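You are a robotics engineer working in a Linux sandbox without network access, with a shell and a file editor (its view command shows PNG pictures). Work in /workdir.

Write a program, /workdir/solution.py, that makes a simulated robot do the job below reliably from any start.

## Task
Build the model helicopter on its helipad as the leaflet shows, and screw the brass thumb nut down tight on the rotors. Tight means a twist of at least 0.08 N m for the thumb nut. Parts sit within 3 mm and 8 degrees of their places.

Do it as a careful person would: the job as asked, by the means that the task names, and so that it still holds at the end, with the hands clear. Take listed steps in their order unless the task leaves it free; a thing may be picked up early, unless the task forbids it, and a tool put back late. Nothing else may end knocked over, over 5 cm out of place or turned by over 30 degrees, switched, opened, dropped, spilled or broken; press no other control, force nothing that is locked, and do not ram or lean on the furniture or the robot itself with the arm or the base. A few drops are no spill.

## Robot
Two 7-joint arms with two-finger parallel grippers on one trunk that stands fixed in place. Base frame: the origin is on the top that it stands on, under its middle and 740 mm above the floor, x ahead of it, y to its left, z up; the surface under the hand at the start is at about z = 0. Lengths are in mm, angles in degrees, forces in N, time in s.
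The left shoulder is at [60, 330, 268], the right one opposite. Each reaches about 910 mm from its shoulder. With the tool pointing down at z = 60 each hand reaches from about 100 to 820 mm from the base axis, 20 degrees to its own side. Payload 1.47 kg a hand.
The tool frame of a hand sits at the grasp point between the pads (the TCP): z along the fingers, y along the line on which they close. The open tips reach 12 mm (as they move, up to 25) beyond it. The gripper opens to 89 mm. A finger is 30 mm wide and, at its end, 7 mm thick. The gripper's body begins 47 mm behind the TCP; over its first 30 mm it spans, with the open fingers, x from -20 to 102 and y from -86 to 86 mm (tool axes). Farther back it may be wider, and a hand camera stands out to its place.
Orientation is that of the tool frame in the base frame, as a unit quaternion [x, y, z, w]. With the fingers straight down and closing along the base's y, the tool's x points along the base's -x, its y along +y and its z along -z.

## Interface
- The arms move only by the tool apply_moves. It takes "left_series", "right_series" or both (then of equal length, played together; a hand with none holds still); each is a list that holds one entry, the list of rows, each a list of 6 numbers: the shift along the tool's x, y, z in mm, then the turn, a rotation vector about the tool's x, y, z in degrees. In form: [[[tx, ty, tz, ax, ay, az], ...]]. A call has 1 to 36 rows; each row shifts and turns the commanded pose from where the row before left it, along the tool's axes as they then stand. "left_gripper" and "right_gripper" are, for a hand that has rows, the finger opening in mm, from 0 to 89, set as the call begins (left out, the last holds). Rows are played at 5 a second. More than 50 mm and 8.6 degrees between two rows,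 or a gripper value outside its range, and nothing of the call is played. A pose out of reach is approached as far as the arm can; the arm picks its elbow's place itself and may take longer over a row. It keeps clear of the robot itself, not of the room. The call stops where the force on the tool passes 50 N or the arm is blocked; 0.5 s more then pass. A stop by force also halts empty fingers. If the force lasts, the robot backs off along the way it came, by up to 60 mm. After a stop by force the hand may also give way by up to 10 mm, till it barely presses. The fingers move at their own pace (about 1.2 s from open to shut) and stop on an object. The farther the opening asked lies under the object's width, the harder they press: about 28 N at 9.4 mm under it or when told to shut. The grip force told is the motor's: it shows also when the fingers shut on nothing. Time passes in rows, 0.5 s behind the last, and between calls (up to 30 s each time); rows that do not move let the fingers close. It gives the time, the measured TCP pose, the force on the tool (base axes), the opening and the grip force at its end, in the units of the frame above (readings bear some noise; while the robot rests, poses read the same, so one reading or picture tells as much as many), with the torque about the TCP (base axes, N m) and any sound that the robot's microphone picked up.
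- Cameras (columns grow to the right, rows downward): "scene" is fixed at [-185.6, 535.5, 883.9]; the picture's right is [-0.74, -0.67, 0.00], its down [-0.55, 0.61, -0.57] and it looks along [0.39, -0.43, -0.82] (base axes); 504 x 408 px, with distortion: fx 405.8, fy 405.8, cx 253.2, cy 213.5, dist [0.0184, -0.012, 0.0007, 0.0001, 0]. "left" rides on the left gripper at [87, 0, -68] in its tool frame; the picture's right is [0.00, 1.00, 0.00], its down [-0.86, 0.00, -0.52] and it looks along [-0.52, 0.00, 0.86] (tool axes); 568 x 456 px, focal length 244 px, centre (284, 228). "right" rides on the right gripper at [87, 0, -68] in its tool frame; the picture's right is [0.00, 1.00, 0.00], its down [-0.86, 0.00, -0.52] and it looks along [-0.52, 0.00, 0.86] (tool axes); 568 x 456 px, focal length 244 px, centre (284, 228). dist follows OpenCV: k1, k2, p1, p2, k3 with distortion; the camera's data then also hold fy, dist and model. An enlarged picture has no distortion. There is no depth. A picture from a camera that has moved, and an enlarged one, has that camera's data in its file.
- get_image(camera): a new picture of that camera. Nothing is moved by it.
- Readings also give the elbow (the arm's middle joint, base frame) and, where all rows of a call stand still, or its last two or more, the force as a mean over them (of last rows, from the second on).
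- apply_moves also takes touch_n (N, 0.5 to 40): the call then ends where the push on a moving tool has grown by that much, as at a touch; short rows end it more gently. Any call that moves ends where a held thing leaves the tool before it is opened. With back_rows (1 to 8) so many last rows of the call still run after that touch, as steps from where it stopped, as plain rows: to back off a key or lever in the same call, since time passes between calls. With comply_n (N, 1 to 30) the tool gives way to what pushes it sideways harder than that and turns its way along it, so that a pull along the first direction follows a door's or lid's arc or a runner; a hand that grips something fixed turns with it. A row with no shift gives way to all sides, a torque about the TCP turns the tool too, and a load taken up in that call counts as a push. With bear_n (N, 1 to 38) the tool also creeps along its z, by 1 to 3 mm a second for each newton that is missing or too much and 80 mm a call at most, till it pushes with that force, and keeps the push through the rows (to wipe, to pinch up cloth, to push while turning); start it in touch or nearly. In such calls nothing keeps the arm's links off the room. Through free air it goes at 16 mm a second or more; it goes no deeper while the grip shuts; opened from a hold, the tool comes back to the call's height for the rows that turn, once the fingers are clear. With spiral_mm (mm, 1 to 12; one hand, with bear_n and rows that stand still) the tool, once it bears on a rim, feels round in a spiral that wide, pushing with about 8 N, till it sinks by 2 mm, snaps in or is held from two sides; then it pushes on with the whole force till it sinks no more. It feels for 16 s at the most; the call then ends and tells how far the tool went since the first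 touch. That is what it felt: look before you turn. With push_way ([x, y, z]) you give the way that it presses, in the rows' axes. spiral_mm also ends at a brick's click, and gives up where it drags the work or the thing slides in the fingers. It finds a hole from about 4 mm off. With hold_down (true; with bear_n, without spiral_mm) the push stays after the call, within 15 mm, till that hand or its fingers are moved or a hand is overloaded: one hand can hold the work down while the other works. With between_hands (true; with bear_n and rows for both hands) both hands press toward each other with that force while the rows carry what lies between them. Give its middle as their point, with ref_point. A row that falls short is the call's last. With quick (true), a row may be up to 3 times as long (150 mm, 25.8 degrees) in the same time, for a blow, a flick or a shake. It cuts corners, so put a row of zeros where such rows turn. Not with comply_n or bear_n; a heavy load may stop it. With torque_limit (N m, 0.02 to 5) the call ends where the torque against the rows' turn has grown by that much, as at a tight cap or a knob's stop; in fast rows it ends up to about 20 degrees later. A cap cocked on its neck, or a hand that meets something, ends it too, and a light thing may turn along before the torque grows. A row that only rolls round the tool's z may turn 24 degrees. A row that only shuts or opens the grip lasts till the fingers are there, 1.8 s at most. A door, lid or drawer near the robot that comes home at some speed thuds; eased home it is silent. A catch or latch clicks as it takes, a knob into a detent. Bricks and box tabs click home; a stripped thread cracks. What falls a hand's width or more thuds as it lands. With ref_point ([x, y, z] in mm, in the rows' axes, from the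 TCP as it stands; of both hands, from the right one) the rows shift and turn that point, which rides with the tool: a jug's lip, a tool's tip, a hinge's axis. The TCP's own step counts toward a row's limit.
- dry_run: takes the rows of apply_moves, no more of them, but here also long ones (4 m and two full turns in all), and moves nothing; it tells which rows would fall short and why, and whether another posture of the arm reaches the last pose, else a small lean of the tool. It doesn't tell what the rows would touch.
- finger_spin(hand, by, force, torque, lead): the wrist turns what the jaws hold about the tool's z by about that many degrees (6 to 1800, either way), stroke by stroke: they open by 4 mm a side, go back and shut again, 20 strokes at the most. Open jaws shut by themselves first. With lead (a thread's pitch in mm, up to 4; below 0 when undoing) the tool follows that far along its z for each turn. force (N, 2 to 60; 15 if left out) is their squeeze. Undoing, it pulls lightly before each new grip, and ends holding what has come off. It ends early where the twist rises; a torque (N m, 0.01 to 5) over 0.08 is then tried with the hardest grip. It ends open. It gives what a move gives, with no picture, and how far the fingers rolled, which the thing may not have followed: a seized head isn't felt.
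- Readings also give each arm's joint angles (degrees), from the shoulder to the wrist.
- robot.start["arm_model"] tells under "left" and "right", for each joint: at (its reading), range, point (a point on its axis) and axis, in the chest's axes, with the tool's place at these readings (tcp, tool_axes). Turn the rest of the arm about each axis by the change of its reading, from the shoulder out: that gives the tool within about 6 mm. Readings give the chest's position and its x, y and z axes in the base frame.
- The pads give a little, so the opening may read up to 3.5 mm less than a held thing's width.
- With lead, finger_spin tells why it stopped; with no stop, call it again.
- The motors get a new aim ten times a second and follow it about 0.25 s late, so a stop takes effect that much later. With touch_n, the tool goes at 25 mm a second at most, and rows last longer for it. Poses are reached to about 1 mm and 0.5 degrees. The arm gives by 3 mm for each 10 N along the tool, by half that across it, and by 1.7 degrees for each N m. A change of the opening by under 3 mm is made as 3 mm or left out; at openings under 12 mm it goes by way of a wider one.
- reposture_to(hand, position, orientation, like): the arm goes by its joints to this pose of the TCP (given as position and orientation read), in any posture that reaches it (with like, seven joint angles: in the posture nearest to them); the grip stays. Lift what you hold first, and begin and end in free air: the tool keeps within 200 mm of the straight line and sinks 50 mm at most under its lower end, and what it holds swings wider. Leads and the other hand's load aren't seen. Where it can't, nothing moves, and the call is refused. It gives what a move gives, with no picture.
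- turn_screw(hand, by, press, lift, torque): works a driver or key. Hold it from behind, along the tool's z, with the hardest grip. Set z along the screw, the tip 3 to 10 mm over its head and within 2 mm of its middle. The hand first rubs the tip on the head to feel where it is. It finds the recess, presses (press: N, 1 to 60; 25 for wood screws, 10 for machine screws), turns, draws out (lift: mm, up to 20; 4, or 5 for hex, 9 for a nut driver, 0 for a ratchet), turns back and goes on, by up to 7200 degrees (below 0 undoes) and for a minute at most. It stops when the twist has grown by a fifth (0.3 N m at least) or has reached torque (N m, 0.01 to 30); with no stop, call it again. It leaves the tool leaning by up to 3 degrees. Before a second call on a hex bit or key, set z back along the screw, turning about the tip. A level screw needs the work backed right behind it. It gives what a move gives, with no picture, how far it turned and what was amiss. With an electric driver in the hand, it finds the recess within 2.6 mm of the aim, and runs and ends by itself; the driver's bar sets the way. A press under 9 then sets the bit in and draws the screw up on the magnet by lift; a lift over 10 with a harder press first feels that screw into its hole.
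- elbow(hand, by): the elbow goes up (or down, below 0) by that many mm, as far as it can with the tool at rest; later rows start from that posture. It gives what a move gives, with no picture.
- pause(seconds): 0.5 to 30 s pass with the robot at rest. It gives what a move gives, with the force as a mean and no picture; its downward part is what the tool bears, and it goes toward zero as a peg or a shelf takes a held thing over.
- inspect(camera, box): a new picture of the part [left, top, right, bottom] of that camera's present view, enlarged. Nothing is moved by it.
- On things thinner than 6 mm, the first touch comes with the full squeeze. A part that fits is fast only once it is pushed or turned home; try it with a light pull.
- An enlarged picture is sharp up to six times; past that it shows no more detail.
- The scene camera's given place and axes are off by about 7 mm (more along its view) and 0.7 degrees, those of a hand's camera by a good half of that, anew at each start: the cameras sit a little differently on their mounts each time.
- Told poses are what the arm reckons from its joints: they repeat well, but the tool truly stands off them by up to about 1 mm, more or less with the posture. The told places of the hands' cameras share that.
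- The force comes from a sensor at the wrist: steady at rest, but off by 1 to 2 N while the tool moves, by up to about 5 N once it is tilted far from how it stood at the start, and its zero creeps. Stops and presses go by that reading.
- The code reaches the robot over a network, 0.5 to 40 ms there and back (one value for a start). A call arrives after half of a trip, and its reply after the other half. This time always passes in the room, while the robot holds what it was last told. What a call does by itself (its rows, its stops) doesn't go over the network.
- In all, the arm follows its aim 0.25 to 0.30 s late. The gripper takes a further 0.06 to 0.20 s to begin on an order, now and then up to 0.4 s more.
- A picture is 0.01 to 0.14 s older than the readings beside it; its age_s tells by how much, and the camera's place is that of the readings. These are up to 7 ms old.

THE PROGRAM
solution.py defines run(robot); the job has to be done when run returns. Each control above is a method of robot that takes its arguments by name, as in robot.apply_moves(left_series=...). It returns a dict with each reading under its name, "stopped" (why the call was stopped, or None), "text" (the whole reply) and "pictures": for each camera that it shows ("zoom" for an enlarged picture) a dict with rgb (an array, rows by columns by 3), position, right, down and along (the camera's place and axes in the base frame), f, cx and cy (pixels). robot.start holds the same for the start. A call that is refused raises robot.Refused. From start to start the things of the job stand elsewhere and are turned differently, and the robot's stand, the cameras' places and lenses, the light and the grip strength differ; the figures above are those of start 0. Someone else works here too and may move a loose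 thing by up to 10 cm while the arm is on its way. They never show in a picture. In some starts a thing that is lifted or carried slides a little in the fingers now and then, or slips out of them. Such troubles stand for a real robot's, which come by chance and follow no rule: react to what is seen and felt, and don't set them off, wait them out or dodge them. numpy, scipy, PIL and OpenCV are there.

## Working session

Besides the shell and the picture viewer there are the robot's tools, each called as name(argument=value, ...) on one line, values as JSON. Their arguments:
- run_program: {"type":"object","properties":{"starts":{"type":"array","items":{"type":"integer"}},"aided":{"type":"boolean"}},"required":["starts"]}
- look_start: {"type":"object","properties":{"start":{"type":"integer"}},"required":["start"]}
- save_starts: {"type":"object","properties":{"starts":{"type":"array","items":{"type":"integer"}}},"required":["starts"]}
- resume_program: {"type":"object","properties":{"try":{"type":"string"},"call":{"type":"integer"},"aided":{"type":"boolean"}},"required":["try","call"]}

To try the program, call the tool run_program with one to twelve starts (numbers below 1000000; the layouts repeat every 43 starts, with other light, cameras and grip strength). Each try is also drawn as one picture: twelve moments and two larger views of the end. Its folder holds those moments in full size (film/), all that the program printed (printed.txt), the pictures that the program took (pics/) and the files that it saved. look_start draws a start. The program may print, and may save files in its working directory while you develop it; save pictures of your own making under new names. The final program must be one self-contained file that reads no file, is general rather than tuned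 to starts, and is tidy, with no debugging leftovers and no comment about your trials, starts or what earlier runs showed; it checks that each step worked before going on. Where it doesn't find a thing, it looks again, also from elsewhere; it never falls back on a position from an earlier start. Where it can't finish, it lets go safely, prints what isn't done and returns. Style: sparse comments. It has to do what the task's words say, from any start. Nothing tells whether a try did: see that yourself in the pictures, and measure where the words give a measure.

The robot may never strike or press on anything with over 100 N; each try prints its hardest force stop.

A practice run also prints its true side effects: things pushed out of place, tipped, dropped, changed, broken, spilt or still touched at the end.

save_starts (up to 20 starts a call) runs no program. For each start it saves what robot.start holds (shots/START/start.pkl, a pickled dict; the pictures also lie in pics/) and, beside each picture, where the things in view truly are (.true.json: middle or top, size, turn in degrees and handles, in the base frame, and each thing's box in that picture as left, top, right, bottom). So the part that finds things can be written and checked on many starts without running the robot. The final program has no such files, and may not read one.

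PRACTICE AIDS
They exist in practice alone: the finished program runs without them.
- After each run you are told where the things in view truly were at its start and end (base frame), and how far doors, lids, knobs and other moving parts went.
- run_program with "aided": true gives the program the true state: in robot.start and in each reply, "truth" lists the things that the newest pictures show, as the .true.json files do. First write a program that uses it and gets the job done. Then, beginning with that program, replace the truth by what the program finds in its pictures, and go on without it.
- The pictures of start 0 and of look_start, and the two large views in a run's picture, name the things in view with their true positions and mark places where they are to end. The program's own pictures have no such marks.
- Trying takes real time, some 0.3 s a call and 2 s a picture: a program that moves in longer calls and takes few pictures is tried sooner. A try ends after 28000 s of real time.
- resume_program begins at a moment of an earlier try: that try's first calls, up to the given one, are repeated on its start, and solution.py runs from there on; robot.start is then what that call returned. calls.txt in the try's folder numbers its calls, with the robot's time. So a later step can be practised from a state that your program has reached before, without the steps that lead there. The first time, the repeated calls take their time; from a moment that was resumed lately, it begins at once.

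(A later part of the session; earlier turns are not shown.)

```bash
cd /workdir && cat src/c_vision.py src/d_arm.py
```

```text
from b_models import *

CAMERA = pose([87, 0, -68], rot(Y, -31.2) @ rot(Z, 90))
FOCAL, PICTURE = 244.3, np.array([568, 456])


class View:
    """A picture with its camera; blockers are (shape, pose) pairs of the robot that stand in it."""

    def __init__(self, picture, mount=np.eye(4), blockers=()):
        axes = np.c_[picture["right"], picture["down"], picture["along"]]
        self.told = pose(picture["position"], Rotation.from_matrix(axes).as_matrix())
        self.camera, self.blockers = self.told @ mount, list(blockers)
        self.f, self.centre = picture["f"], np.array([picture["cx"], picture["cy"]]) - 0.5
        self.rgb = picture["rgb"]
        self.size = np.array(self.rgb.shape[1::-1])
        self.image = cv2.GaussianBlur(self.rgb.astype(np.float32), (0, 0), 0.9)

    @property
    def eye(self):
        return self.camera[:3, 3]

    def project(self, pts):
        q = apply(inv(self.camera), pts)
        return q[..., :2] / np.maximum(q[..., 2:], 1) * self.f + self.centre

    def rays(self, pixels):
        q = (np.asarray(pixels, float) - self.centre) / self.f
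        return np.concatenate([q, np.ones_like(q[..., :1])], -1) @ self.camera[:3, :3].T

    def on_level(self, pixels, z):
        rays = self.rays(pixels)
        return self.eye + rays * ((z - self.eye[2]) / np.minimum(rays[..., 2:], -1e-3))

    def mm_per_pixel(self, pts):
        return np.maximum((pts - self.eye) @ self.camera[:3, 2], 1) / self.f

    def clear(self, pts, others=()):
        """Whether each point lies in the picture with nothing in front of it."""
        u = self.project(pts)
        ok = np.all((u > 4) & (u < self.size - 5), 1)
        for shape, T in self.blockers + list(others):
            k = np.flatnonzero(ok)
            eye, local = apply(inv(T), self.eye), apply(inv(T), pts[k])
            near = np.linalg.norm(np.cross(unit(local - eye), shape.middle - eye), axis=1) < shape.radius + 1
            if near.any() and shape.distance(eye[None])[0] > 1:
                ok[k[near]] = ~shape.hides(local[near], eye, 0.3)
        return ok


def sample(image, pixels):
    pixels = pixels.astype(np.float32)
    return cv2.remap(image, pixels[..., 0], pixels[..., 1], cv2.INTER_LINEAR, borderMode=cv2.BORDER_REPLICATE)


class Edges:
    """The model edges that a view should show, each with the nearest strong edge found across it."""

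    def __init__(self, view, shape, T, reach, others=()):
        k, outline = shape.seen_edges(apply(inv(T), view.eye))
        ok = view.clear(apply(T, shape.at[k]), others)
        k, self.outline = k[ok], outline[ok] | (shape.bright[k[ok]] != 0)
        self.view, self.local, self.count = view, shape.at[k], len(k)
        if not len(k):
            return
        pts = apply(T, self.local)
        u = view.project(pts)
        ahead = view.project(apply(T, self.local + 0.1 * shape.tangent[k])) - u
        along = unit(ahead)
        self.normal, self.scale = np.c_[along[:, 1], -along[:, 0]], view.mm_per_pixel(pts)
        self.length = np.minimum(np.linalg.norm(ahead, axis=1) * self.scale / 0.1, 1)
        span = float(np.clip(reach / np.median(self.scale), 2, 45))
        step = max(0.5, span / 24)
        s = np.arange(-np.ceil(span / step) - 2, np.ceil(span / step) + 3) * step
        line = u[:, None] + self.normal[:, None] * s[:, None]
        profile = sum(sample(view.image, line + a * along[:, None]) for a in (-1.5, 0, 1.5)) / 3
        change = (profile[:, 2:] - profile[:, :-2]) / max(1, step)
        strength = np.linalg.norm(change, axis=2) / (profile.mean((1, 2))[:, None] + 20)
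        strength[shape.bright[k][:, None] * change[..., :2].sum(2) < 0] = 0
        left, mid, right = strength[:, :-2], strength[:, 1:-1], strength[:, 2:]
        merit = np.where((mid > left) & (mid >= right) & (mid > 0.03), np.minimum(mid, 0.3) ** 0.7, 0)
        merit *= np.exp(-1.5 * (s[2:-2] / span) ** 2)
        best = np.arange(len(k)), merit.argmax(1)
        bend = np.minimum(left[best] - 2 * mid[best] + right[best], -1e-6)
        offset = s[2:-2][best[1]] + step * np.clip(0.5 * (left[best] - right[best]) / bend, -0.5, 0.5)
        self.found = u + self.normal * offset[:, None]
        self.weight = np.minimum(mid[best] / 0.1, 1) * (merit[best] > 0) * self.length

    def errors(self, T, offset=np.zeros(3)):
        """Distances in mm across the edges, and their gradients with respect to the points."""
        pts = apply(T, self.local) - offset
        view = self.view
        u = view.project(pts)
        slope = np.c_[self.normal, -np.sum(self.normal * (u - view.centre), 1) / view.f] @ view.camera[:3, :3].T
        return np.sum((u - self.found) * self.normal, 1) * self.scale, slope, pts


class Fit:
    """The pose of a shape fitted to the edges in some views; support is the share of its edges that were met.

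    spread gives how far the guess may be off (shift, then turn, along the given axes), play how far each camera may.
    With calibrate, the common error of the cameras' mount is fitted as well. Given matches are kept throughout.
    """

    def __init__(self, shape, guess, views, reaches, spread=(20,) * 6, axes=np.eye(3), others=(), play=0.4,
                 pivot=None, calibrate=False, matches=None):
        self.pose, self.mount, self.support, self.seen = guess, np.eye(4), 0.0, 0
        offsets, drift, pivot = np.zeros((len(views), 3)), np.zeros(6), shape.middle if pivot is None else pivot
        self.offsets, self.supports = offsets, []
        stiffness = 1 / np.r_[spread, np.repeat((4, 0.5) if calibrate else (1e-4, 1e-4), 3),
                              np.full(offsets.size, play if len(views) > 1 else 1e-4)] ** 2
        for reach in reaches:
            T, middle = self.pose, apply(self.pose, pivot)
            self.edges = matches or [Edges(v, shape, shifted(T, -d), reach, others) for v, d in zip(views, offsets)]
            rows = [self.equations(e, i, middle, axes, offsets) for i, e in enumerate(self.edges) if e.count]
            if not rows:
                return
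            J, error, weight, scale = (np.concatenate(c) for c in zip(*rows))
            gone = np.r_[(middle - apply(guess, pivot)) @ axes, rotvec(T[:3, :3] @ guess[:3, :3].T) @ axes,
                         drift, offsets.ravel()]
            x = np.zeros(len(gone))
            for narrowing in (1, 0.6, 0.4, 0.25, 0.18):
                w = weight / (1 + ((error + J @ x) / np.maximum(reach * narrowing, 0.6 * scale)) ** 2) ** 2
                x = np.linalg.solve(J.T @ (J * w[:, None]) + np.diag(stiffness), -J.T @ (error * w) - stiffness * gone)
            R = rot(axes @ x[3:6])
            self.pose = pose(middle + axes @ x[:3] - R @ middle, R) @ T
            offsets += x[12:].reshape(-1, 3)
            if calibrate:
                drift += x[6:12]
                self.mount = self.mount @ pose(x[6:9], rot(x[9:12]))
                for view in views:
                    view.camera = view.camera @ pose(x[6:9], rot(x[9:12]))
        met = expected = 0
        for e, d in zip(self.edges, offsets):
            if e.count:
                share = np.where(e.outline, 1, 0.4)
                hit = np.sum(share * e.weight * np.exp(-(e.errors(self.pose, d)[0] / (0.3 + e.scale)) ** 2))
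                met, expected = met + hit, expected + np.sum(share * e.length)
                self.supports.append(hit / np.sum(share * e.length))
        self.support, self.seen = met / expected, expected

    def equations(self, edges, index, middle, axes, offsets):
        error, slope, pts = edges.errors(self.pose, offsets[index])
        R, degree = edges.view.camera[:3, :3], np.radians(1)
        J = np.zeros((edges.count, 12 + offsets.size))
        J[:, :6] = np.c_[slope @ axes, degree * np.cross(pts - middle, slope) @ axes]
        J[:, 6:12] = -np.c_[slope @ R, degree * np.cross(pts - edges.view.eye, slope) @ R]
        J[:, 12 + 3 * index:15 + 3 * index] = -slope
        weight = edges.weight * min(1, 80 / edges.count) / (0.12 ** 2 + (0.5 * edges.scale) ** 2)
        return J, error, weight, edges.scale
from c_vision import *

DOWN = np.diag([-1.0, 1.0, -1.0])


class Trouble(Exception):
    """A step did not work."""


class NoWay(Trouble):
    """An arm cannot get to where it should."""


class Arm:
    """One arm: its kinematics, its latest readings, its camera and its moves."""

    def __init__(self, robot, side, readings):
        self.robot, self.side, self.readings = robot, side, readings
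        model = robot.start["arm_model"][side]
        chest = pose(readings["chest position"], np.array(readings["chest axes"]).T)
        self.zero, self.range = np.array(model["at"]), np.array(model["range"])
        self.pivots, self.axes = apply(chest, model["point"]), unit(np.array(model["axis"]) @ chest[:3, :3].T)
        self.tip = chest @ pose(model["tcp"], Rotation.from_matrix(np.array(model["tool_axes"]).T).as_matrix())
        self.base, self.sign = self.pivots[0], self.axes[0, 2]
        self.aim, self.mount, self.load, self.span = self.tool, np.eye(4), None, 0
        self.rest = np.array([25.0, -22, 0, 55, 0, 95, 0])

    def read(self, name):
        return np.array(self.readings[f"{self.side}_{name}"], float)

    @property
    def tool(self):
        return pose(self.read("position"), Rotation.from_quat(self.read("orientation")).as_matrix())

    @property
    def joints(self):
        return self.read("joint angles")

    @property
    def width(self):
        return float(self.read("gripper_width"))

    @property
    def holding(self):
        return self.load is not None and self.width > self.span - min(4, self.span / 2)

    def forward(self, q):
        """The tool pose and each joint's pivot and axis."""
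        turns = Rotation.from_rotvec(self.axes * np.radians(q - self.zero)[:, None]).as_matrix()
        R, t, pivots, axes = np.eye(3), np.zeros(3), [], []
        for turn, p, a in zip(turns, self.pivots, self.axes):
            pivots.append(R @ p + t)
            axes.append(R @ a)
            R = R @ turn
            t = pivots[-1] - R @ p
        return pose(t, R) @ self.tip, np.array(pivots), np.array(axes)

    def balls(self, q):
        """Rows of x, y, z, radius that cover the arm: 9 up to the elbow, 9 to the wrist, the rest for the hand."""
        T, (shoulder, _, upper, elbow, _, wrist, _), axes = self.forward(q)
        fore = axes[4] * np.sign(axes[4] @ (wrist - elbow))
        out = [(shoulder - Z * h, r) for h, r in ((255, 64), (180, 48), (100, 48))]
        out += [(shoulder + (upper - shoulder) * t + axes[1] * self.sign * o, r) for t, o, r in
                ((0, -20, 54), (0, 85, 52), (0.25, 88, 50), (0.47, 80, 50), (0.5, 10, 52), (0.75, 0, 52))]
        out += [(elbow - axes[3] * self.sign * o, 48) for o in (0, 70)]
        out += [(wrist - fore * d - axes[j] * self.sign * o, r) for d, j, o, r in
                ((312, 3, 65, 48), (242, 3, 20, 48), (172, 3, 0, 45), (112, 5, 20, 45), (57, 5, 60, 38),
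                 (0, 5, 65, 40), (0, 5, 0, 42))]
        out += [(apply(T, p), r) for p, r in (((0, 0, -255), 42), ((0, 0, -205), 42), ((0, 0, -155), 42),
                                              ((0, 0, -105), 45), ((0, 42, -60), 32), ((0, -42, -60), 32),
                                              ((0, 0, -5), 35), ((85, 0, -82), 26), ((60, 0, -125), 20))]
        return np.array([(*p, r) for p, r in out])

    def solve(self, T, seed, held=None):
        """Joint angles near the seed for a tool pose, one joint being held as it is, or None."""
        q, free = np.array(seed, float), [j for j in range(7) if j != held]
        for _ in range(20):
            now, pivots, axes = self.forward(q)
            error = np.r_[(T[:3, 3] - now[:3, 3]) / 300, np.radians(rotvec(T[:3, :3] @ now[:3, :3].T))]
            if np.abs(error).max() < 1e-3:
                q = (q + 180) % 360 - 180
                within = np.all((q > self.range[:, 0] + 8) & (q < self.range[:, 1] - 8)) and 30 < q[3] < 169
                return q if within else None
            J = np.c_[np.cross(axes, now[:3, 3] - pivots) / 300, axes].T[:, free]
            step = np.degrees(J.T @ np.linalg.solve(J @ J.T + 3e-4 * np.eye(6), error))
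            q[free] += step * min(1, 30 / np.abs(step[:-1]).max())
        return None

    def postures(self, T):
        """Elbow-up postures for a tool pose; those with the wrist flipped, which reach nearer, come last."""
        wrist = T[:3, 3] - 247 * T[:3, 2] - self.base
        bearing = self.sign * np.degrees(np.arctan2(wrist[1], wrist[0]))
        seeds = [(2, [0, -15, 0, 125, 0, 70]), (2, [-35, -15, 35, 125, 20, 70]), (2, [35, -15, -35, 125, -20, 70]),
                 (4, [-50, -15, 50, 140, -158, -40]), (4, [50, -15, -50, 140, 158, -40])]
        for held, seed in seeds if np.linalg.norm(wrist) < 720 else ():
            seed = np.r_[seed, 0] + np.eye(7)[0] * bearing
            twist = self.forward(seed)[0][:3, :3].T @ T[:3, :3]
            roll = np.degrees(np.arctan2(twist[1, 0] - twist[0, 1], twist[0, 0] + twist[1, 1]))
            seed[6] = roll * np.sign(self.axes[6] @ self.tip[:3, 2])
            q = self.solve(T, seed, held)
            if q is not None and abs(q[2]) > 90:
                q[:3] = (q[0] % 360 - 180, -q[1], q[2] % 360 - 180)
            if q is not None and abs(q[0]) < 150 and self.forward(q)[1][3, 2] > 300:
                yield q

    def call(self, name, **arguments):
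        try:
            reply = getattr(self.robot, name)(**arguments)
        except self.robot.Refused as refusal:
            raise NoWay(f"the {self.side} arm refuses: {refusal}") from refusal
        self.readings.update(reply)
        return reply

    def rows(self, goal, step):
        start = self.aim
        shift, turn = goal[:3, 3] - start[:3, 3], rotvec(start[:3, :3].T @ goal[:3, :3])
        n = int(max(1, np.ceil(np.linalg.norm(shift) / step), np.ceil(np.linalg.norm(turn) / min(8, step))))
        return [np.r_[(start[:3, :3] @ rot(turn, i / n)).T @ shift / n, turn / n].tolist() for i in range(n)]

    def play(self, rows, opening=None, **options):
        if opening is not None:
            options[f"{self.side}_gripper"] = float(np.clip(opening, 0, 89))
        return self.call("apply_moves", **{f"{self.side}_series": [rows]}, **options)

    def move(self, goal, step=30, **options):
        """Moves in a straight line; returns why it was stopped, or None."""
        rows = self.rows(goal, step)
        for i in range(0, len(rows), 36):
            stopped = self.play(rows[i:i + 36], **options)["stopped"]
            if stopped:
                self.aim = self.tool
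                return stopped
        self.aim = goal
        return None

    def falls_short(self, goals):
        """Whether the robot would refuse to go through these poses."""
        steps = [inv(a) @ b for a, b in zip([self.aim] + goals, goals)]
        reply = self.robot.dry_run(**{f"{self.side}_series": [[np.r_[T[:3, 3], rotvec(T)].tolist() for T in steps]]})
        return "would fall short" in reply["text"]

    def grip(self, opening):
        self.play([[0.0] * 6], opening)

    def release(self, by):
        self.load = None
        self.grip(self.width + by)

    def swing(self, q, goal=None):
        """Turns the joints evenly to q, in shorter stretches where the robot refuses a long one."""
        start, done = self.joints, 0
        span = np.abs(q - start)[:6].max()
        step = 1 / np.ceil(span / 50 + 1e-6)
        while done < 0.999:
            share = min(1, done + step)
            like = start + (q - start) * share
            T = goal if share > 0.999 and goal is not None else self.forward(like)[0]
            try:
                reply = self.call("reposture_to", hand=self.side, position=T[:3, 3].tolist(), like=like.tolist(),
                                  orientation=Rotation.from_matrix(T[:3, :3]).as_quat().tolist())
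            except NoWay:
                step /= 2
                if step * span < 4:
                    raise
                continue
            self.aim, done = self.tool if reply["stopped"] else T, share
            if reply["stopped"]:
                raise Trouble(f"the {self.side} arm was stopped: {reply['stopped']}")

    def picture(self, centre, half_width):
        """An enlarged picture round a pixel."""
        half = PICTURE / PICTURE[0] * np.clip(half_width, PICTURE[0] / 12, PICTURE[0] / 2)
        centre = np.clip(centre, half, PICTURE - half)
        box = np.round(np.r_[centre - half, centre + half]).astype(int).tolist()
        return self.robot.inspect(camera=self.side, box=box)["pictures"]["zoom"]

    def view(self, picture):
        return View(picture, self.mount, [(hand_shape(round(self.width)), self.tool)])

    def look(self, pts, border=15):
        """An enlarged view of some points."""
        q = apply(inv(self.tool @ CAMERA @ self.mount), pts)
        q = q[q[:, 2] > 20]
        if not len(q):
            raise Trouble("nothing to see from here")
        u = np.clip(q[:, :2] / q[:, 2:] * FOCAL + PICTURE / 2, 0, PICTURE)
        half = (u.max(0) - u.min(0)) / 2 + border * FOCAL / q[:, 2].mean()
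        return self.view(self.picture((u.max(0) + u.min(0)) / 2, np.max(half * PICTURE[0] / PICTURE)))

    def panorama(self):
        """The part of the camera's field that the hand leaves free, enlarged tile by tile."""
        scale, size = 3, (3 * 568, 3 * 296)
        whole = dict(f=FOCAL * scale, cx=284 * scale, cy=228 * scale, rgb=np.zeros((*size[::-1], 3), np.uint8))
        for centre in itertools.product((95, 284, 473), (76, 222)):
            tile = self.picture(centre, 97)
            k = whole["f"] / tile["f"]
            M = np.array([[k, 0, whole["cx"] - 0.5 - k * (tile["cx"] - 0.5)],
                          [0, k, whole["cy"] - 0.5 - k * (tile["cy"] - 0.5)]])
            cv2.warpAffine(tile["rgb"], M, size, whole["rgb"], borderMode=cv2.BORDER_TRANSPARENT)
        return self.view({**tile, **whole})
```

```bash
cd /workdir && cat src/e_room.py src/f_find.py
```

```text
from d_arm import *


# The room kept, on the way through the air, in the order of Room.spare.
MARGINS = (12, 10, 10, 8, 12, 18)


def ball_gap(a, b):
    return (np.linalg.norm(a[:, None, :3] - b[:, :3], axis=2) - a[:, None, 3] - b[:, 3]).min()


def sighting(point, distance, yaw, lean, aside=0):
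    """A tool pose from which the camera has the point in the field that the hand leaves free."""
    R = rot(Z, yaw) @ rot(Y, lean) @ DOWN
    return pose(point - R @ (rot(X, aside) @ rot(Y, -15) @ Z * distance + CAMERA[:3, 3]), R)


class Room:
    """What stands where, and how the arms get about without meeting it."""

    def __init__(self, robot):
        readings = dict(robot.start)
        self.arms = [Arm(robot, side, readings) for side in ("left", "right")]
        self.things, self.plinths = {}, [(PLINTH, pose(arm.base * (1, 1, 0))) for arm in self.arms]
        self.wall = max(510, np.max(self.arms[0].balls(self.arms[0].joints) @ (0, 1, 0, 1)) + 10)
        self.back, self.floor = 640, 122
        self.chance = np.random.default_rng(0)

    def other(self, arm):
        return self.arms[arm is self.arms[0]]

    def standing(self, *without):
        return [thing for name, thing in self.things.items() if name not in without]

    def obstacles(self, *without):
        return [TABLE, TRUNK] + self.plinths + self.standing(*without)

    def arm_gaps(self, arm, q, idle):
        """The room to spare between the arm and the idle arm, itself, the walls and the things."""
        own, other = arm.balls(q), self.other(arm).balls(idle)
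        things = min(np.min(shape.distance(apply(inv(T), own[9:21, :3])) - own[9:21, 3])
                     for shape, T in [TABLE, TRUNK] + self.standing())
        return np.array([min(ball_gap(own[9:], other[3:]), ball_gap(own[9:21], other[:3])),
                         min(ball_gap(own[15:], own[3:9]), ball_gap(own[15:21], own[:3])),
                         ball_gap(own[11:15], own[23:]), np.min((self.back, self.wall) - own[3:, :2] - own[3:, 3:]),
                         things])

    def posture(self, arm, T, near=None):
        """A clear posture for a tool pose, or None; with near, one that follows on from those joint angles."""
        options = arm.postures(T) if near is None else (arm.solve(T, near, held) for held in (2, None))
        idle = self.other(arm).rest
        return next((q for q in options if q is not None and self.arm_gaps(arm, q, idle).min() > 15), None)

    def hand_gap(self, T, opening, load, enough=30):
        """The room to spare round a hand and its load on their way through the air."""
        bodies = [(hand_shape(round(opening)), T)] + ([(load[0], T @ load[1])] if load else [])
        return min(min(gap(shape, P, self.obstacles(), enough), apply(P, shape.points)[:, 2].min() - self.floor + 18)
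                   for shape, P in bodies)

    def spare(self, arm, q):
        return np.r_[self.arm_gaps(arm, q, self.other(arm).joints), self.hand_gap(arm.forward(q)[0], arm.width, arm.load)]

    def stops(self, arm, start, q):
        """Postures that a way might lead through: the two ends, these raised, and others round its middle."""
        middle = np.r_[(start[0] + q[0]) / 2, -25, 0, 105, (start[4] + q[4]) / 2, 100, (start[6] + q[6]) / 2]
        raised = [arm.solve(shifted(arm.forward(end)[0], Z * by), end) for end in (start, q) for by in (70, 160)]
        yield [start, q, arm.rest, middle] + [stop for stop in raised if stop is not None]
        for wider in (0.5, 1, 1.5):
            stops = start + self.chance.uniform(0, 1, (60, 1)) * (q - start)
            stops += wider * self.chance.normal(0, (30, 20, 30, 20, 30, 25, 0), stops.shape)
            stops = np.clip(stops, arm.range[:, 0] + 12, arm.range[:, 1] - 12)
            yield [stop for stop in stops if 30 < stop[3] < 165 and np.all(arm.forward(stop)[1][3:, ::2] > (0, 250))]

    def route(self, arm, q):
        """The stops on the shortest clear way to a posture."""
        def clear(joints):
            needed = [spare + 0.2 * np.abs(joints - end).max() for end, spare in ends]
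            return np.all(self.spare(arm, joints) >= np.min([MARGINS, *needed], 0))

        @functools.lru_cache(maxsize=None)
        def passable(i, j):
            shares = np.linspace(0, 1, int(np.abs(stops[j] - stops[i]).max() / 6) + 3)[1:-1]
            return all(clear(stops[i] + (stops[j] - stops[i]) * share) for share in self.chance.permutation(shares))

        ends, stops = [(end, self.spare(arm, end) - 4) for end in (arm.joints, q)], []
        for more in self.stops(arm, arm.joints, q):
            stops += filter(clear, more)
            lengths = np.abs(np.array(stops)[:, None] - stops).max(2) + 50
            for _ in range(400):
                after, way = dijkstra(lengths, indices=1, return_predecessors=True)[1], [0]
                while after[way[-1]] >= 0:
                    way.append(after[way[-1]])
                if way[-1] != 1:
                    break
                blocked = next((leg for leg in zip(way, way[1:]) if not passable(*sorted(leg))), None)
                if blocked is None:
                    return [stops[i] for i in way[1:-1]]
                lengths[blocked] = lengths[blocked[::-1]] = 0
        raise NoWay(f"no clear way for the {arm.side} arm")

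    def travel(self, arm, q, goal=None):
        for stop in self.route(arm, q):
            arm.swing(stop)
        arm.swing(q, goal)

    def retire(self, arm):
        if np.abs(arm.joints - arm.rest)[[1, 3]].max() > 8:
            self.travel(arm, arm.rest)

    def go(self, arm, T, q):
        self.retire(self.other(arm))
        self.travel(arm, q, T)

    def in_sight(self, arm, q, pts, without):
        """The share of the points that no arm or thing hides from the camera."""
        eye = apply(arm.forward(q)[0], CAMERA[:3, 3])
        balls = np.vstack([arm.balls(q)[:18], self.other(arm).balls(self.other(arm).rest)])
        t = np.clip((balls[:, :3] - eye) @ (pts - eye).T / np.sum((pts - eye) ** 2, 1), 0, 1)
        hidden = (np.linalg.norm(eye + t[..., None] * (pts - eye) - balls[:, None, :3], axis=2) < balls[:, 3:]).any(0)
        for shape, T in self.standing("board", *without):
            hidden |= shape.hides(apply(inv(T), pts), apply(inv(T), eye))
        return 1 - hidden.mean()

    def observe(self, pts, name=None, earlier=(), arms=None, leans=(15, 0, -12, 35), yaws=range(0, 360, 45)):
        """A view of some points, taken from a direction well apart from those of the earlier views."""
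        middle = (pts.min(0) + pts.max(0)) / 2
        distance = np.clip(2 * np.linalg.norm(pts - middle, axis=1).max(), 225, 330)
        options = []
        for arm, yaw, lean, aside in itertools.product(arms or self.arms, yaws, leans, (0, -22, 22)):
            T = sighting(middle, distance, yaw, lean, aside)
            apart = min([angle(apply(T, CAMERA[:3, 3]) - middle, view.eye - middle) for view in earlier] + [38])
            way = np.linalg.norm(T[:3, 3] - arm.tool[:3, 3]) + np.linalg.norm(rotvec(arm.tool.T @ T))
            options.append((way + 25 * (38 - apart) + 2 * abs(aside) + 2 * abs(lean - 8), len(options), arm, T))
        found = []
        for cost, index, arm, T in sorted(options):
            if found and cost > min(found)[0] or len(found) > 15:
                break
            q = self.posture(arm, T) if self.hand_gap(T, arm.width, arm.load) > 20 else None
            if q is not None:
                cost += 300 * (q[5] < 0) + 1500 * (1 - self.in_sight(arm, q, pts[::len(pts) // 40 + 1], [name]))
                found.append((cost + 0.5 * np.abs(q - arm.joints).max(), index, arm, T, q))
        for _, _, arm, T, q in sorted(found):
            try:
                self.go(arm, T, q)
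                return arm.look(pts, 25)
            except Trouble:
                continue
        raise Trouble("no place to look from")
from e_room import *

# A colour is a stretch in (log red/green, log blue/green), its width, and a range of log brightness.
COLOURS = {"green": ((-0.56, -0.12), (-0.3, -0.25), 0.08, 2.8, 6), "blue": ((-0.75, 0.45), (-0.3, 0.28), 0.12, 2, 6),
           "slate": ((-0.2, 0.04), (0.06, -0.06), 0.08, 3, 6), "grey": ((-0.2, 0.06), (0.05, -0.03), 0.08, 3.7, 5.4),
           "dark": ((-0.14, -0.03), (0.05, 0), 0.09, 1, 4.4), "white": ((-0.08, 0), (0.08, -0.1), 0.07, 4.6, 6),
           "steel": ((-0.3, 0.12), (0.04, -0.04), 0.09, 3.7, 6), "red": ((0.55, -0.1), (1.4, -0.25), 0.14, 2, 6),
           "orange": ((0.62, -0.6), (0.9, -1.15), 0.12, 3.2, 6), "wood": ((0.12, -0.2), (0.25, -0.5), 0.1, 3.6, 6),
           "yellow": ((0.12, -0.72), (0.25, -1.6), 0.12, 4, 6), "brass": ((-0.12, -0.62), (0.2, -1.6), 0.22, 2.6, 6)}

# Each thing's telling colour, the middle and the radius of that patch.
PATCHES = {"leaflet": ("white", (0, 0, 0), 200), "helipad": ("slate", (0, 0, 18), 110), "gear": ("dark", (0, 0, 10), 28),
           "cabin": ("grey", (0, 0, 28), 45), "boom": ("orange", (-27, 0, 12), 22), "canopy": ("blue", (-3, 0, 14), 16),
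           "fin": ("red", (1, 0, 14), 14), "cowl": ("white", (0, 0, 12), 20), "rotor": ("yellow", (96, 0, 9), 8),
           "spacer": ("steel", (0, 0, 8), 7), "nut": ("brass", (0, 0, 9), 11)}
ROUND = ("spacer", "nut")
# Turned over about a line at this height, these parts look the same or nearly so.
TURNOVER = {"cowl": 8, "spacer": 6, "rotor": 9.5, "nut": 8.5}


def likeness(rgb, colour):
    a, b, width, darkest, brightest = COLOURS[colour]
    log = np.log(rgb + np.float32(6))
    chroma, along = log[..., ::2] - log[..., 1:2] - np.float32(a), np.subtract(b, a, dtype=np.float32)
    off = chroma - np.clip(chroma @ along / (along @ along), 0, 1)[..., None] * along
    beyond = log.mean(-1) - np.clip(log.mean(-1), darkest, brightest)
    return np.exp(-0.5 * (off[..., 0] ** 2 + off[..., 1] ** 2) / width ** 2 - 12 * beyond ** 2)


def coloured(view, shape, T, others=()):
    """How well the colours in the view agree with a shape's, or None if it is out of sight."""
    pts, normals, colours = shape.skin
    facing = np.sum(unit(apply(inv(T), view.eye) - pts) * normals, 1)
    k = np.flatnonzero((facing > 0.1) & view.clear(apply(T, pts), [(shape, T), *others]))
    if len(k) < 8:
        return None
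    rgb = sample(view.image, view.project(apply(T, pts[k]))[None])[0]
    return sum(likeness(rgb, c) @ (facing[k] * (colours[k] == c)) for c in set(colours[k])) / facing[k].sum()


@functools.lru_cache(maxsize=None)
class Balance:
    """For directions of a part that may point up: which rest it falls into, and how surely."""

    def __init__(self, kind):
        shape = SHAPES[kind]
        centre = np.average([s.points.mean(0) for s in shape.solids], 0, [ConvexHull(s.points).volume for s in shape.solids])
        planes = ConvexHull(shape.points - centre).equations
        turn, z = np.arange(900) * np.pi * (3 - 5 ** 0.5), np.linspace(-0.999, 0.999, 900)
        ups = np.c_[np.sqrt(1 - z ** 2) * np.cos(turn), np.sqrt(1 - z ** 2) * np.sin(turn), z]
        rests = ups
        for _ in range(12):
            rests = -planes[np.argmax(rests @ planes[:, :3].T / planes[:, 3], 1), :3]
        self.stable = unit(np.unique(rests.round(3), axis=0))
        self.ups, rests = np.vstack([self.stable, ups]), np.vstack([self.stable, rests])
        self.fall, self.tilt = (np.degrees(np.arccos(np.clip(c, -1, 1))) for c in (np.sum(self.ups * rests, 1), rests[:, 2]))
        nearest_worse = np.where(self.tilt > self.tilt[:, None] + 20, self.ups @ self.ups.T, -1).max(1)
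        self.margin, self.depth = np.degrees(np.arccos(nearest_worse)), -np.min(shape.points @ self.ups.T, 0)


def attitudes(kind, toppled):
    """How a thing may lie, apart from turns about the vertical."""
    if not toppled:
        return [np.eye(3)]
    ways = (0,) if kind in ROUND else (0, 180) if kind == "rotor" else range(0, 360, 45)
    ups, found = [rot(rot(Z, way) @ X, tilt) @ Z for tilt in (25, 50) for way in ways], [Z]
    for up in [*Balance(kind).stable, *ups]:
        if all(angle(up, S[:3, :3] @ other) > 12 for other in found for S in likenesses(kind)):
            found.append(up)
    return [swing(up, Z) for up in found[1:]]


class Scan:
    """Coarse maps of the edges and colours in a view, over which the outline of one kind of thing is slid."""

    def __init__(self, view, kind):
        self.view, self.kind, self.shape = view, kind, SHAPES[kind]
        self.cell = float(np.clip(self.shape.radius / 25, 1.2, 4))
        size = np.round(view.size * min(1, view.mm_per_pixel(view.on_level(view.size / 2, 8)) / self.cell)).astype(int)
        self.zoom = size / view.size
        image = cv2.resize(view.image, size, interpolation=cv2.INTER_AREA)
        gx, gy = (cv2.Sobel(np.log(image + 20), cv2.CV_32F, *d, scale=1 / 8) for d in ((1, 0), (0, 1)))
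        total = np.sum(gx ** 2 + gy ** 2, 2) + 1e-9
        self.edge = np.clip(np.sqrt(total) / 0.2 - 0.15, 0, 1)
        self.colours = sorted(set(self.shape.skin[2]))
        maps = [self.edge * (np.sum((gx * np.cos(a) + gy * np.sin(a)) ** 2, 2) / total) ** 3
                for a in np.arange(8) * np.pi / 8]
        maps = [0.5 * (m + cv2.dilate(m, np.ones((3, 3)))) for m in maps] + [likeness(image, c) for c in self.colours]
        self.patch = likeness(image, PATCHES[kind][0])
        self.reach = int((7 + 0.45 * PATCHES[kind][2]) / self.cell)
        self.windows = np.lib.stride_tricks.sliding_window_view(
            np.pad(np.float32(maps), [(0, 0)] + [(2 * self.reach + 1,) * 2] * 2), (2 * self.reach + 1,) * 2, (1, 2))

    def cells(self, pts):
        return (self.view.project(pts) + 0.5) * self.zoom - 0.5

    def seeds(self, allowed, known, count):
        """Pixels where the thing's colour gathers, apart from the known things, with the strength of each."""
        pixels = (np.moveaxis(np.indices(self.edge.shape)[::-1], 0, -1) + 0.5) / self.zoom - 0.5
        free = allowed(self.view.on_level(pixels, 8)).astype(np.float32)
        for shape, T in self.view.blockers + list(known):
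            for solid in shape.solids:
                pts = apply(T, solid.points)
                if self.view.mm_per_pixel(pts).min() * self.view.f > 10:
                    outline = cv2.convexHull(np.round(self.cells(pts)).astype(np.int32))
                    cv2.fillConvexPoly(free, outline, 0.3 if solid.colour == "slate" else 0)
                    cv2.polylines(free, [outline], True, 0, 3)
        radius = PATCHES[self.kind][2] / self.cell
        patch, edge = (cv2.GaussianBlur(m * free, (0, 0), r * radius) for m, r in ((self.patch, 0.5), (self.edge, 0.7)))
        evidence = patch * np.minimum(edge, 1.5 / radius)
        for _ in range(count):
            y, x = np.unravel_index(evidence.argmax(), evidence.shape)
            if evidence[y, x] > 0.02 / radius:
                yield evidence[y, x], pixels[y, x]
            cv2.circle(evidence, (int(x), int(y)), int(max(1.3 * radius, 1.5 * self.reach)), 0, -1)

    def slide(self, T):
        """The best score of the outline at a pose when shifted a little across the picture, and that pose."""
        shape, eye = self.shape, apply(inv(T), self.view.eye)
        k, outline = shape.seen_edges(eye, 160)
        u = self.cells(apply(T, shape.at[k]))
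        along = self.cells(apply(T, shape.at[k] + shape.tangent[k])) - u
        channel = np.round(np.arctan2(-along[:, 0], along[:, 1]) * 8 / np.pi).astype(int) % 8
        weight = np.linalg.norm(along, axis=1) * np.where(outline | (shape.bright[k] != 0), 1, 0.4)
        pts, normals, colours = (column[::2] for column in shape.skin)
        facing = np.sum(unit(eye - pts) * normals, 1)
        front = facing > 0.1
        u = np.clip(np.round(np.vstack([u, self.cells(apply(T, pts[front]))])).astype(int) + self.reach + 1,
                    0, np.array(self.windows.shape[2:0:-1]) - 1)
        channel = np.r_[channel, 8 + np.searchsorted(self.colours, colours[front])]
        weight = np.r_[weight / weight.sum(), 0.4 * facing[front] / facing[front].sum()].astype(np.float32)
        score = np.tensordot(weight, self.windows[channel, u[:, 1], u[:, 0]], 1)
        shift = (np.array(np.unravel_index(score.argmax(), score.shape))[::-1] - self.reach) / self.zoom
        middle = apply(T, shape.middle)
        return score.max(), shifted(T, self.view.on_level(self.view.project(middle) + shift, middle[2]) - middle)

    def guesses(self, pixel, ground, toppled, count):
        """The likeliest poses of the thing, lying on a level with its patch near the pixel."""
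        shape, found = self.shape, []
        for R in attitudes(self.kind, toppled):
            turns = 1 if self.kind in ROUND and abs(R[2, 2]) > 0.99 else int(1.8 * shape.radius / self.cell) + 4
            lift, patch = ground - (shape.points @ R[2]).min(), R @ PATCHES[self.kind][1]
            for turn in (rot(Z, 360 * i / turns) for i in range(turns)):
                found.append(self.slide(pose(self.view.on_level(pixel, lift + patch[2]) - turn @ patch, turn @ R)))
        best = []
        for _, T in sorted(found, key=lambda pair: -pair[0]):
            if len(best) < count and all(differ(self.kind, T, other) > 25 for other in best):
                best.append(T)
        return best


def likenesses(kind):
    """The turns about a part's upright axis that leave it looking the same."""
    step = 15 if kind in ROUND else 180 if kind in ("gear", "rotor") else 360
    return [pose(R=rot(Z, yaw)) for yaw in range(0, 360, step)]


def differ(kind, A, B):
    """The angle between two attitudes of a part, as far as it shows."""
    if kind in ROUND:
        return angle(A[:3, 2], B[:3, 2])
    return min(np.linalg.norm(rotvec(inv(A) @ B @ S)) for S in likenesses(kind))


def judged(shape, fit, views, others=(), bonus=0):
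    """The fit with its merit: mostly the share of edges met, partly the colours."""
    tints = [t for t in (coloured(view, shape, fit.pose, others) for view in views) if t is not None]
    fit.tint = np.mean(tints) if tints else 0
    fit.merit = fit.support + 0.3 * fit.tint + bonus
    return fit


def ranked(fits):
    return sorted(fits, key=lambda fit: -fit.merit)


def locked(shape, guess, views, off, **options):
    """The best of several fits that start a little to each side, so that lines side by side aren't mixed up."""
    fits = [Fit(shape, shifted(guess, off * way), views, (1.6 * off, off, 2, 1.5), **options)
            for way in (0 * X, X + Y, X - Y, Y - X, -X - Y)]
    return max(fits, key=lambda fit: fit.support)


def kind_of(name):
    return name.split()[-1]


class Bench(Room):
    """Finds the things on the table and keeps track of them."""

    def __init__(self, robot):
        super().__init__(robot)
        self.panoramas, self.leads, self.merits, self.play = [], {}, {}, 3
        self.last = {}  #DEV

    def ground(self, pts, inset=0):
        """The height of the table, the board or the helipad under some points."""
        height = np.zeros(np.shape(pts)[:-1])
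        for name, count in ("board", 3), ("helipad", 1):
            if name in self.things:
                shape, T = self.things[name]
                local = apply(inv(T), pts)
                for solid in shape.solids[:count]:
                    low, high = solid.points.min(0), solid.points.max(0)
                    within = np.all(((local > low + inset) & (local < high - inset))[..., :2], -1)
                    height = np.where(within, pts[..., 2] + (high[2] - local[..., 2]) / T[2, 2], height)
        return height

    def clearance(self, shape, T, inset=0):
        pts = apply(T, shape.probes)
        return np.min(pts[:, 2] - self.ground(pts, inset))

    def on_table(self, pts):
        x, y = pts[..., 0], pts[..., 1]
        return (x > 0) & (x < 750) & (y < self.wall - 4) & (y > self.things["board"][1][1, 3] - 590)

    def resting(self, kind, fit, views, known):
        """The fit made anew with the thing lying on the ground, and flat on it if the views allow that."""
        shape, T, loose = SHAPES[kind], fit.pose, 0.02 if len(views) == 1 or self.play > 1 else 1.0
        middle = apply(T, shape.middle)
        ray = middle - min(views, key=lambda view: -view.clear(apply(T, shape.probes)).sum()).eye
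        up = T[:3, :3] @ (Z if T[2, 2] > 0.85 else max(Balance(kind).stable, key=lambda up: up @ T[2, :3]))
        flat = pose(middle - swing(up, Z) @ middle, swing(up, Z)) @ T
        options = [(T, (3, 3, 0.3 + loose, 5, 5, 5), 0)] + [(flat, (3, 3, 0.05, 0.05, 0.05, 5), 0.05)] * int(up[2] > 0.85)
        fits = []
        for guess, spread, bonus in options:
            guess = shifted(guess, -ray / ray[2] * np.clip(self.clearance(shape, guess, 2), -14, 14))
            refit = Fit(shape, guess, views, (3, 2, 1.5, 1.2), spread, others=known, play=self.play + 0.3)
            astray = np.clip(abs(self.clearance(shape, refit.pose, 2)) - 1 - self.play, 0, 3.5)
            fits.append(judged(shape, refit, views, known, bonus - 0.04 * astray))
        sunk = max(0, -self.clearance(shape, T, 2) - 1 - self.play)
        return ranked(fits + [judged(shape, fit, views, known, -0.15 - 0.05 * sunk)])[0]

    def spot(self, name, views, allowed, toppled, seeds=3, guesses=()):
        """Fits of a thing at the likely places in some views, the best first."""
        kind, shape, things = kind_of(name), SHAPES[kind_of(name)], self.standing(name, "board")
        known, guesses = things + self.plinths, list(guesses)
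        scans = [Scan(view, kind) for view in views]
        places = [(*seed, scan) for scan in scans for seed in scan.seeds(allowed, known, seeds)]
        for strength, pixel, scan in places:
            if strength > 0.1 * max(place[0] for place in places):
                ground = 8 if kind == "helipad" else float(self.ground(scan.view.on_level(pixel, 12)))
                guesses += scan.guesses(pixel, ground, False, 2)
                guesses += scan.guesses(pixel, ground, True, 6) if toppled else []

        def fitted(poses, reaches):
            return [judged(shape, Fit(shape, T, views, reaches, (10, 10, 4, 8, 8, 10), others=known, play=self.play),
                           views, known) for T in poses]

        fits = ranked(fitted(guesses, (8, 5, 3, 2, 1.5, 1.2)))[:6]
        if kind == "helipad":
            return fits
        if kind in ("rotor", "boom"):
            fits = ranked(fits + fitted([fit.pose @ pose(X * by) for fit in fits[:2] for by in (-9, 9)], (5, 3, 2, 1.2)))[:6]
        if kind in TURNOVER:
            fits += fitted([fit.pose @ pose((0, 0, 2 * TURNOVER[kind]), rot(X, 180)) for fit in fits[:3]], (3, 2, 1.2))
            fits = [fit for fit in fits if kind in ("rotor", "nut") or fit.pose[2, 2] > -0.2]
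        fits = [self.resting(kind, fit, views, known) for fit in fits]
        for fit in fits:
            shown = max(view.clear(apply(fit.pose, shape.skin[0]), known).mean() for view in views)
            fit.merit -= max(0, 0.5 - shown) + 0.3 * (gap(shape, fit.pose, things, 0) < -5 - self.play)
        return ranked(fits)

    def find_parts(self, names):
        """Finds loose parts in the panoramas: first those that plainly stand upright, then the rest."""
        for name in names:
            self.things.pop(name, None)
        for toppled, needed in (False, 0.88), (True, 0.6):
            for name in sorted(names, key=lambda name: -SHAPES[kind_of(name)].radius):
                if name not in self.things:
                    fits = self.spot(name, self.panoramas, self.on_table, toppled, 3 + toppled)
                    self.leads[name] = [fit.pose for fit in fits if fit.merit > 0.55]
                    self.last[name] = fits  #DEV
                    if fits and fits[0].merit > needed:
                        self.things[name], self.merits[name] = (SHAPES[kind_of(name)], fits[0].pose), fits[0].merit

    def measure(self, name, views, guess):
        """The best fit of a part near a guess in close views, or None."""
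        shape = SHAPES[kind_of(name)]
        middle = apply(guess, shape.middle)

        def near(pts):
            return np.linalg.norm((pts - middle)[..., :2], axis=-1) < shape.radius + 25

        fits = self.spot(name, views, near, False, 1, [guess])
        if not (fits and fits[0].merit > 0.95 and fits[0].pose[2, 2] > 0.9999):
            fits = self.spot(name, views, near, True, 2, [guess])
        self.last[name] = fits  #DEV
        return fits[0] if fits and fits[0].merit > 0.7 else None

    def find_room(self):
        """Finds the board, the walls and the leaflet in the panoramas."""
        seen = {}
        for view, colour in itertools.product(self.panoramas, ("green", "blue")):
            mask = cv2.morphologyEx(np.uint8(likeness(view.image[::4, ::4], colour) > 0.1), cv2.MORPH_OPEN, np.ones((5, 5)))
            _, labels, stats, _ = cv2.connectedComponentsWithStats(mask)
            for label in np.flatnonzero(stats[1:, cv2.CC_STAT_AREA] > 900) + 1:
                pts = view.on_level(np.argwhere(labels == label)[:, ::-1] * 4, 8 if colour == "green" else 0)
                if colour == "blue" and np.median(pts[:, 1]) > 450 or colour == "green" and pts[:, 1].max() > -400:
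                    seen.setdefault(colour, []).append(pts)
        if "green" not in seen:
            raise Trouble("the board isn't in sight")
        middle, size, yaw = cv2.minAreaRect(np.float32(np.vstack(seen["green"])[:, :2]))
        guess = pose((*middle, 0), rot(Z, (yaw + 45) % 90 - 45))
        flat = (20, 20, 0.01, 0.01, 0.01, 5)
        board = locked(SHAPES["board"], guess, self.panoramas, 6, spread=flat, play=self.play).pose
        self.things["board"], self.back = (SHAPES["board"], board), board[0, 3] + 380
        self.wall = np.percentile(np.vstack(seen["blue"])[:, 1], 0.3) - 5 if "blue" in seen else board[1, 3] + 580
        fits = [Fit(SHAPES["leaflet"], board @ pose((175, y, 0), rot(Z, yaw)), self.panoramas, (25, 15, 8, 4, 2), flat,
                    play=self.play) for y in range(-75, 76, 25) for yaw in (-5, 0, 5)]
        self.things["leaflet"] = SHAPES["leaflet"], max(fits, key=lambda fit: fit.support).pose
        return max(f.support for f in fits)  #DEV

    def calibrate(self, arm, views):
        """Works out how the arm's camera truly sits from views of the helipad."""
        shape, T = self.things["helipad"]
        singles = [locked(shape, Fit(shape, T, [view], (14, 9, 6), (10, 10, 3, 2, 2, 2)).pose, [view], 2.5,
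                          spread=(10, 10, 6, 2, 2, 2)) for view in views]
        matches = [fit.edges[0] for fit in singles if fit.support > 0.5]
        views = [edges.view for edges in matches]
        if len(views) < 3:
            raise Trouble(f"the {arm.side} camera shows too little of the helipad")
        first = Fit(shape, T, views, (30, 10, 4, 2), calibrate=True, matches=matches)
        final = Fit(shape, first.pose, views, (1.5, 1.2, 1), calibrate=True)
        arm.mount = arm.mount @ first.mount @ final.mount
        self.things["helipad"] = shape, final.pose
        return final  #DEV
```

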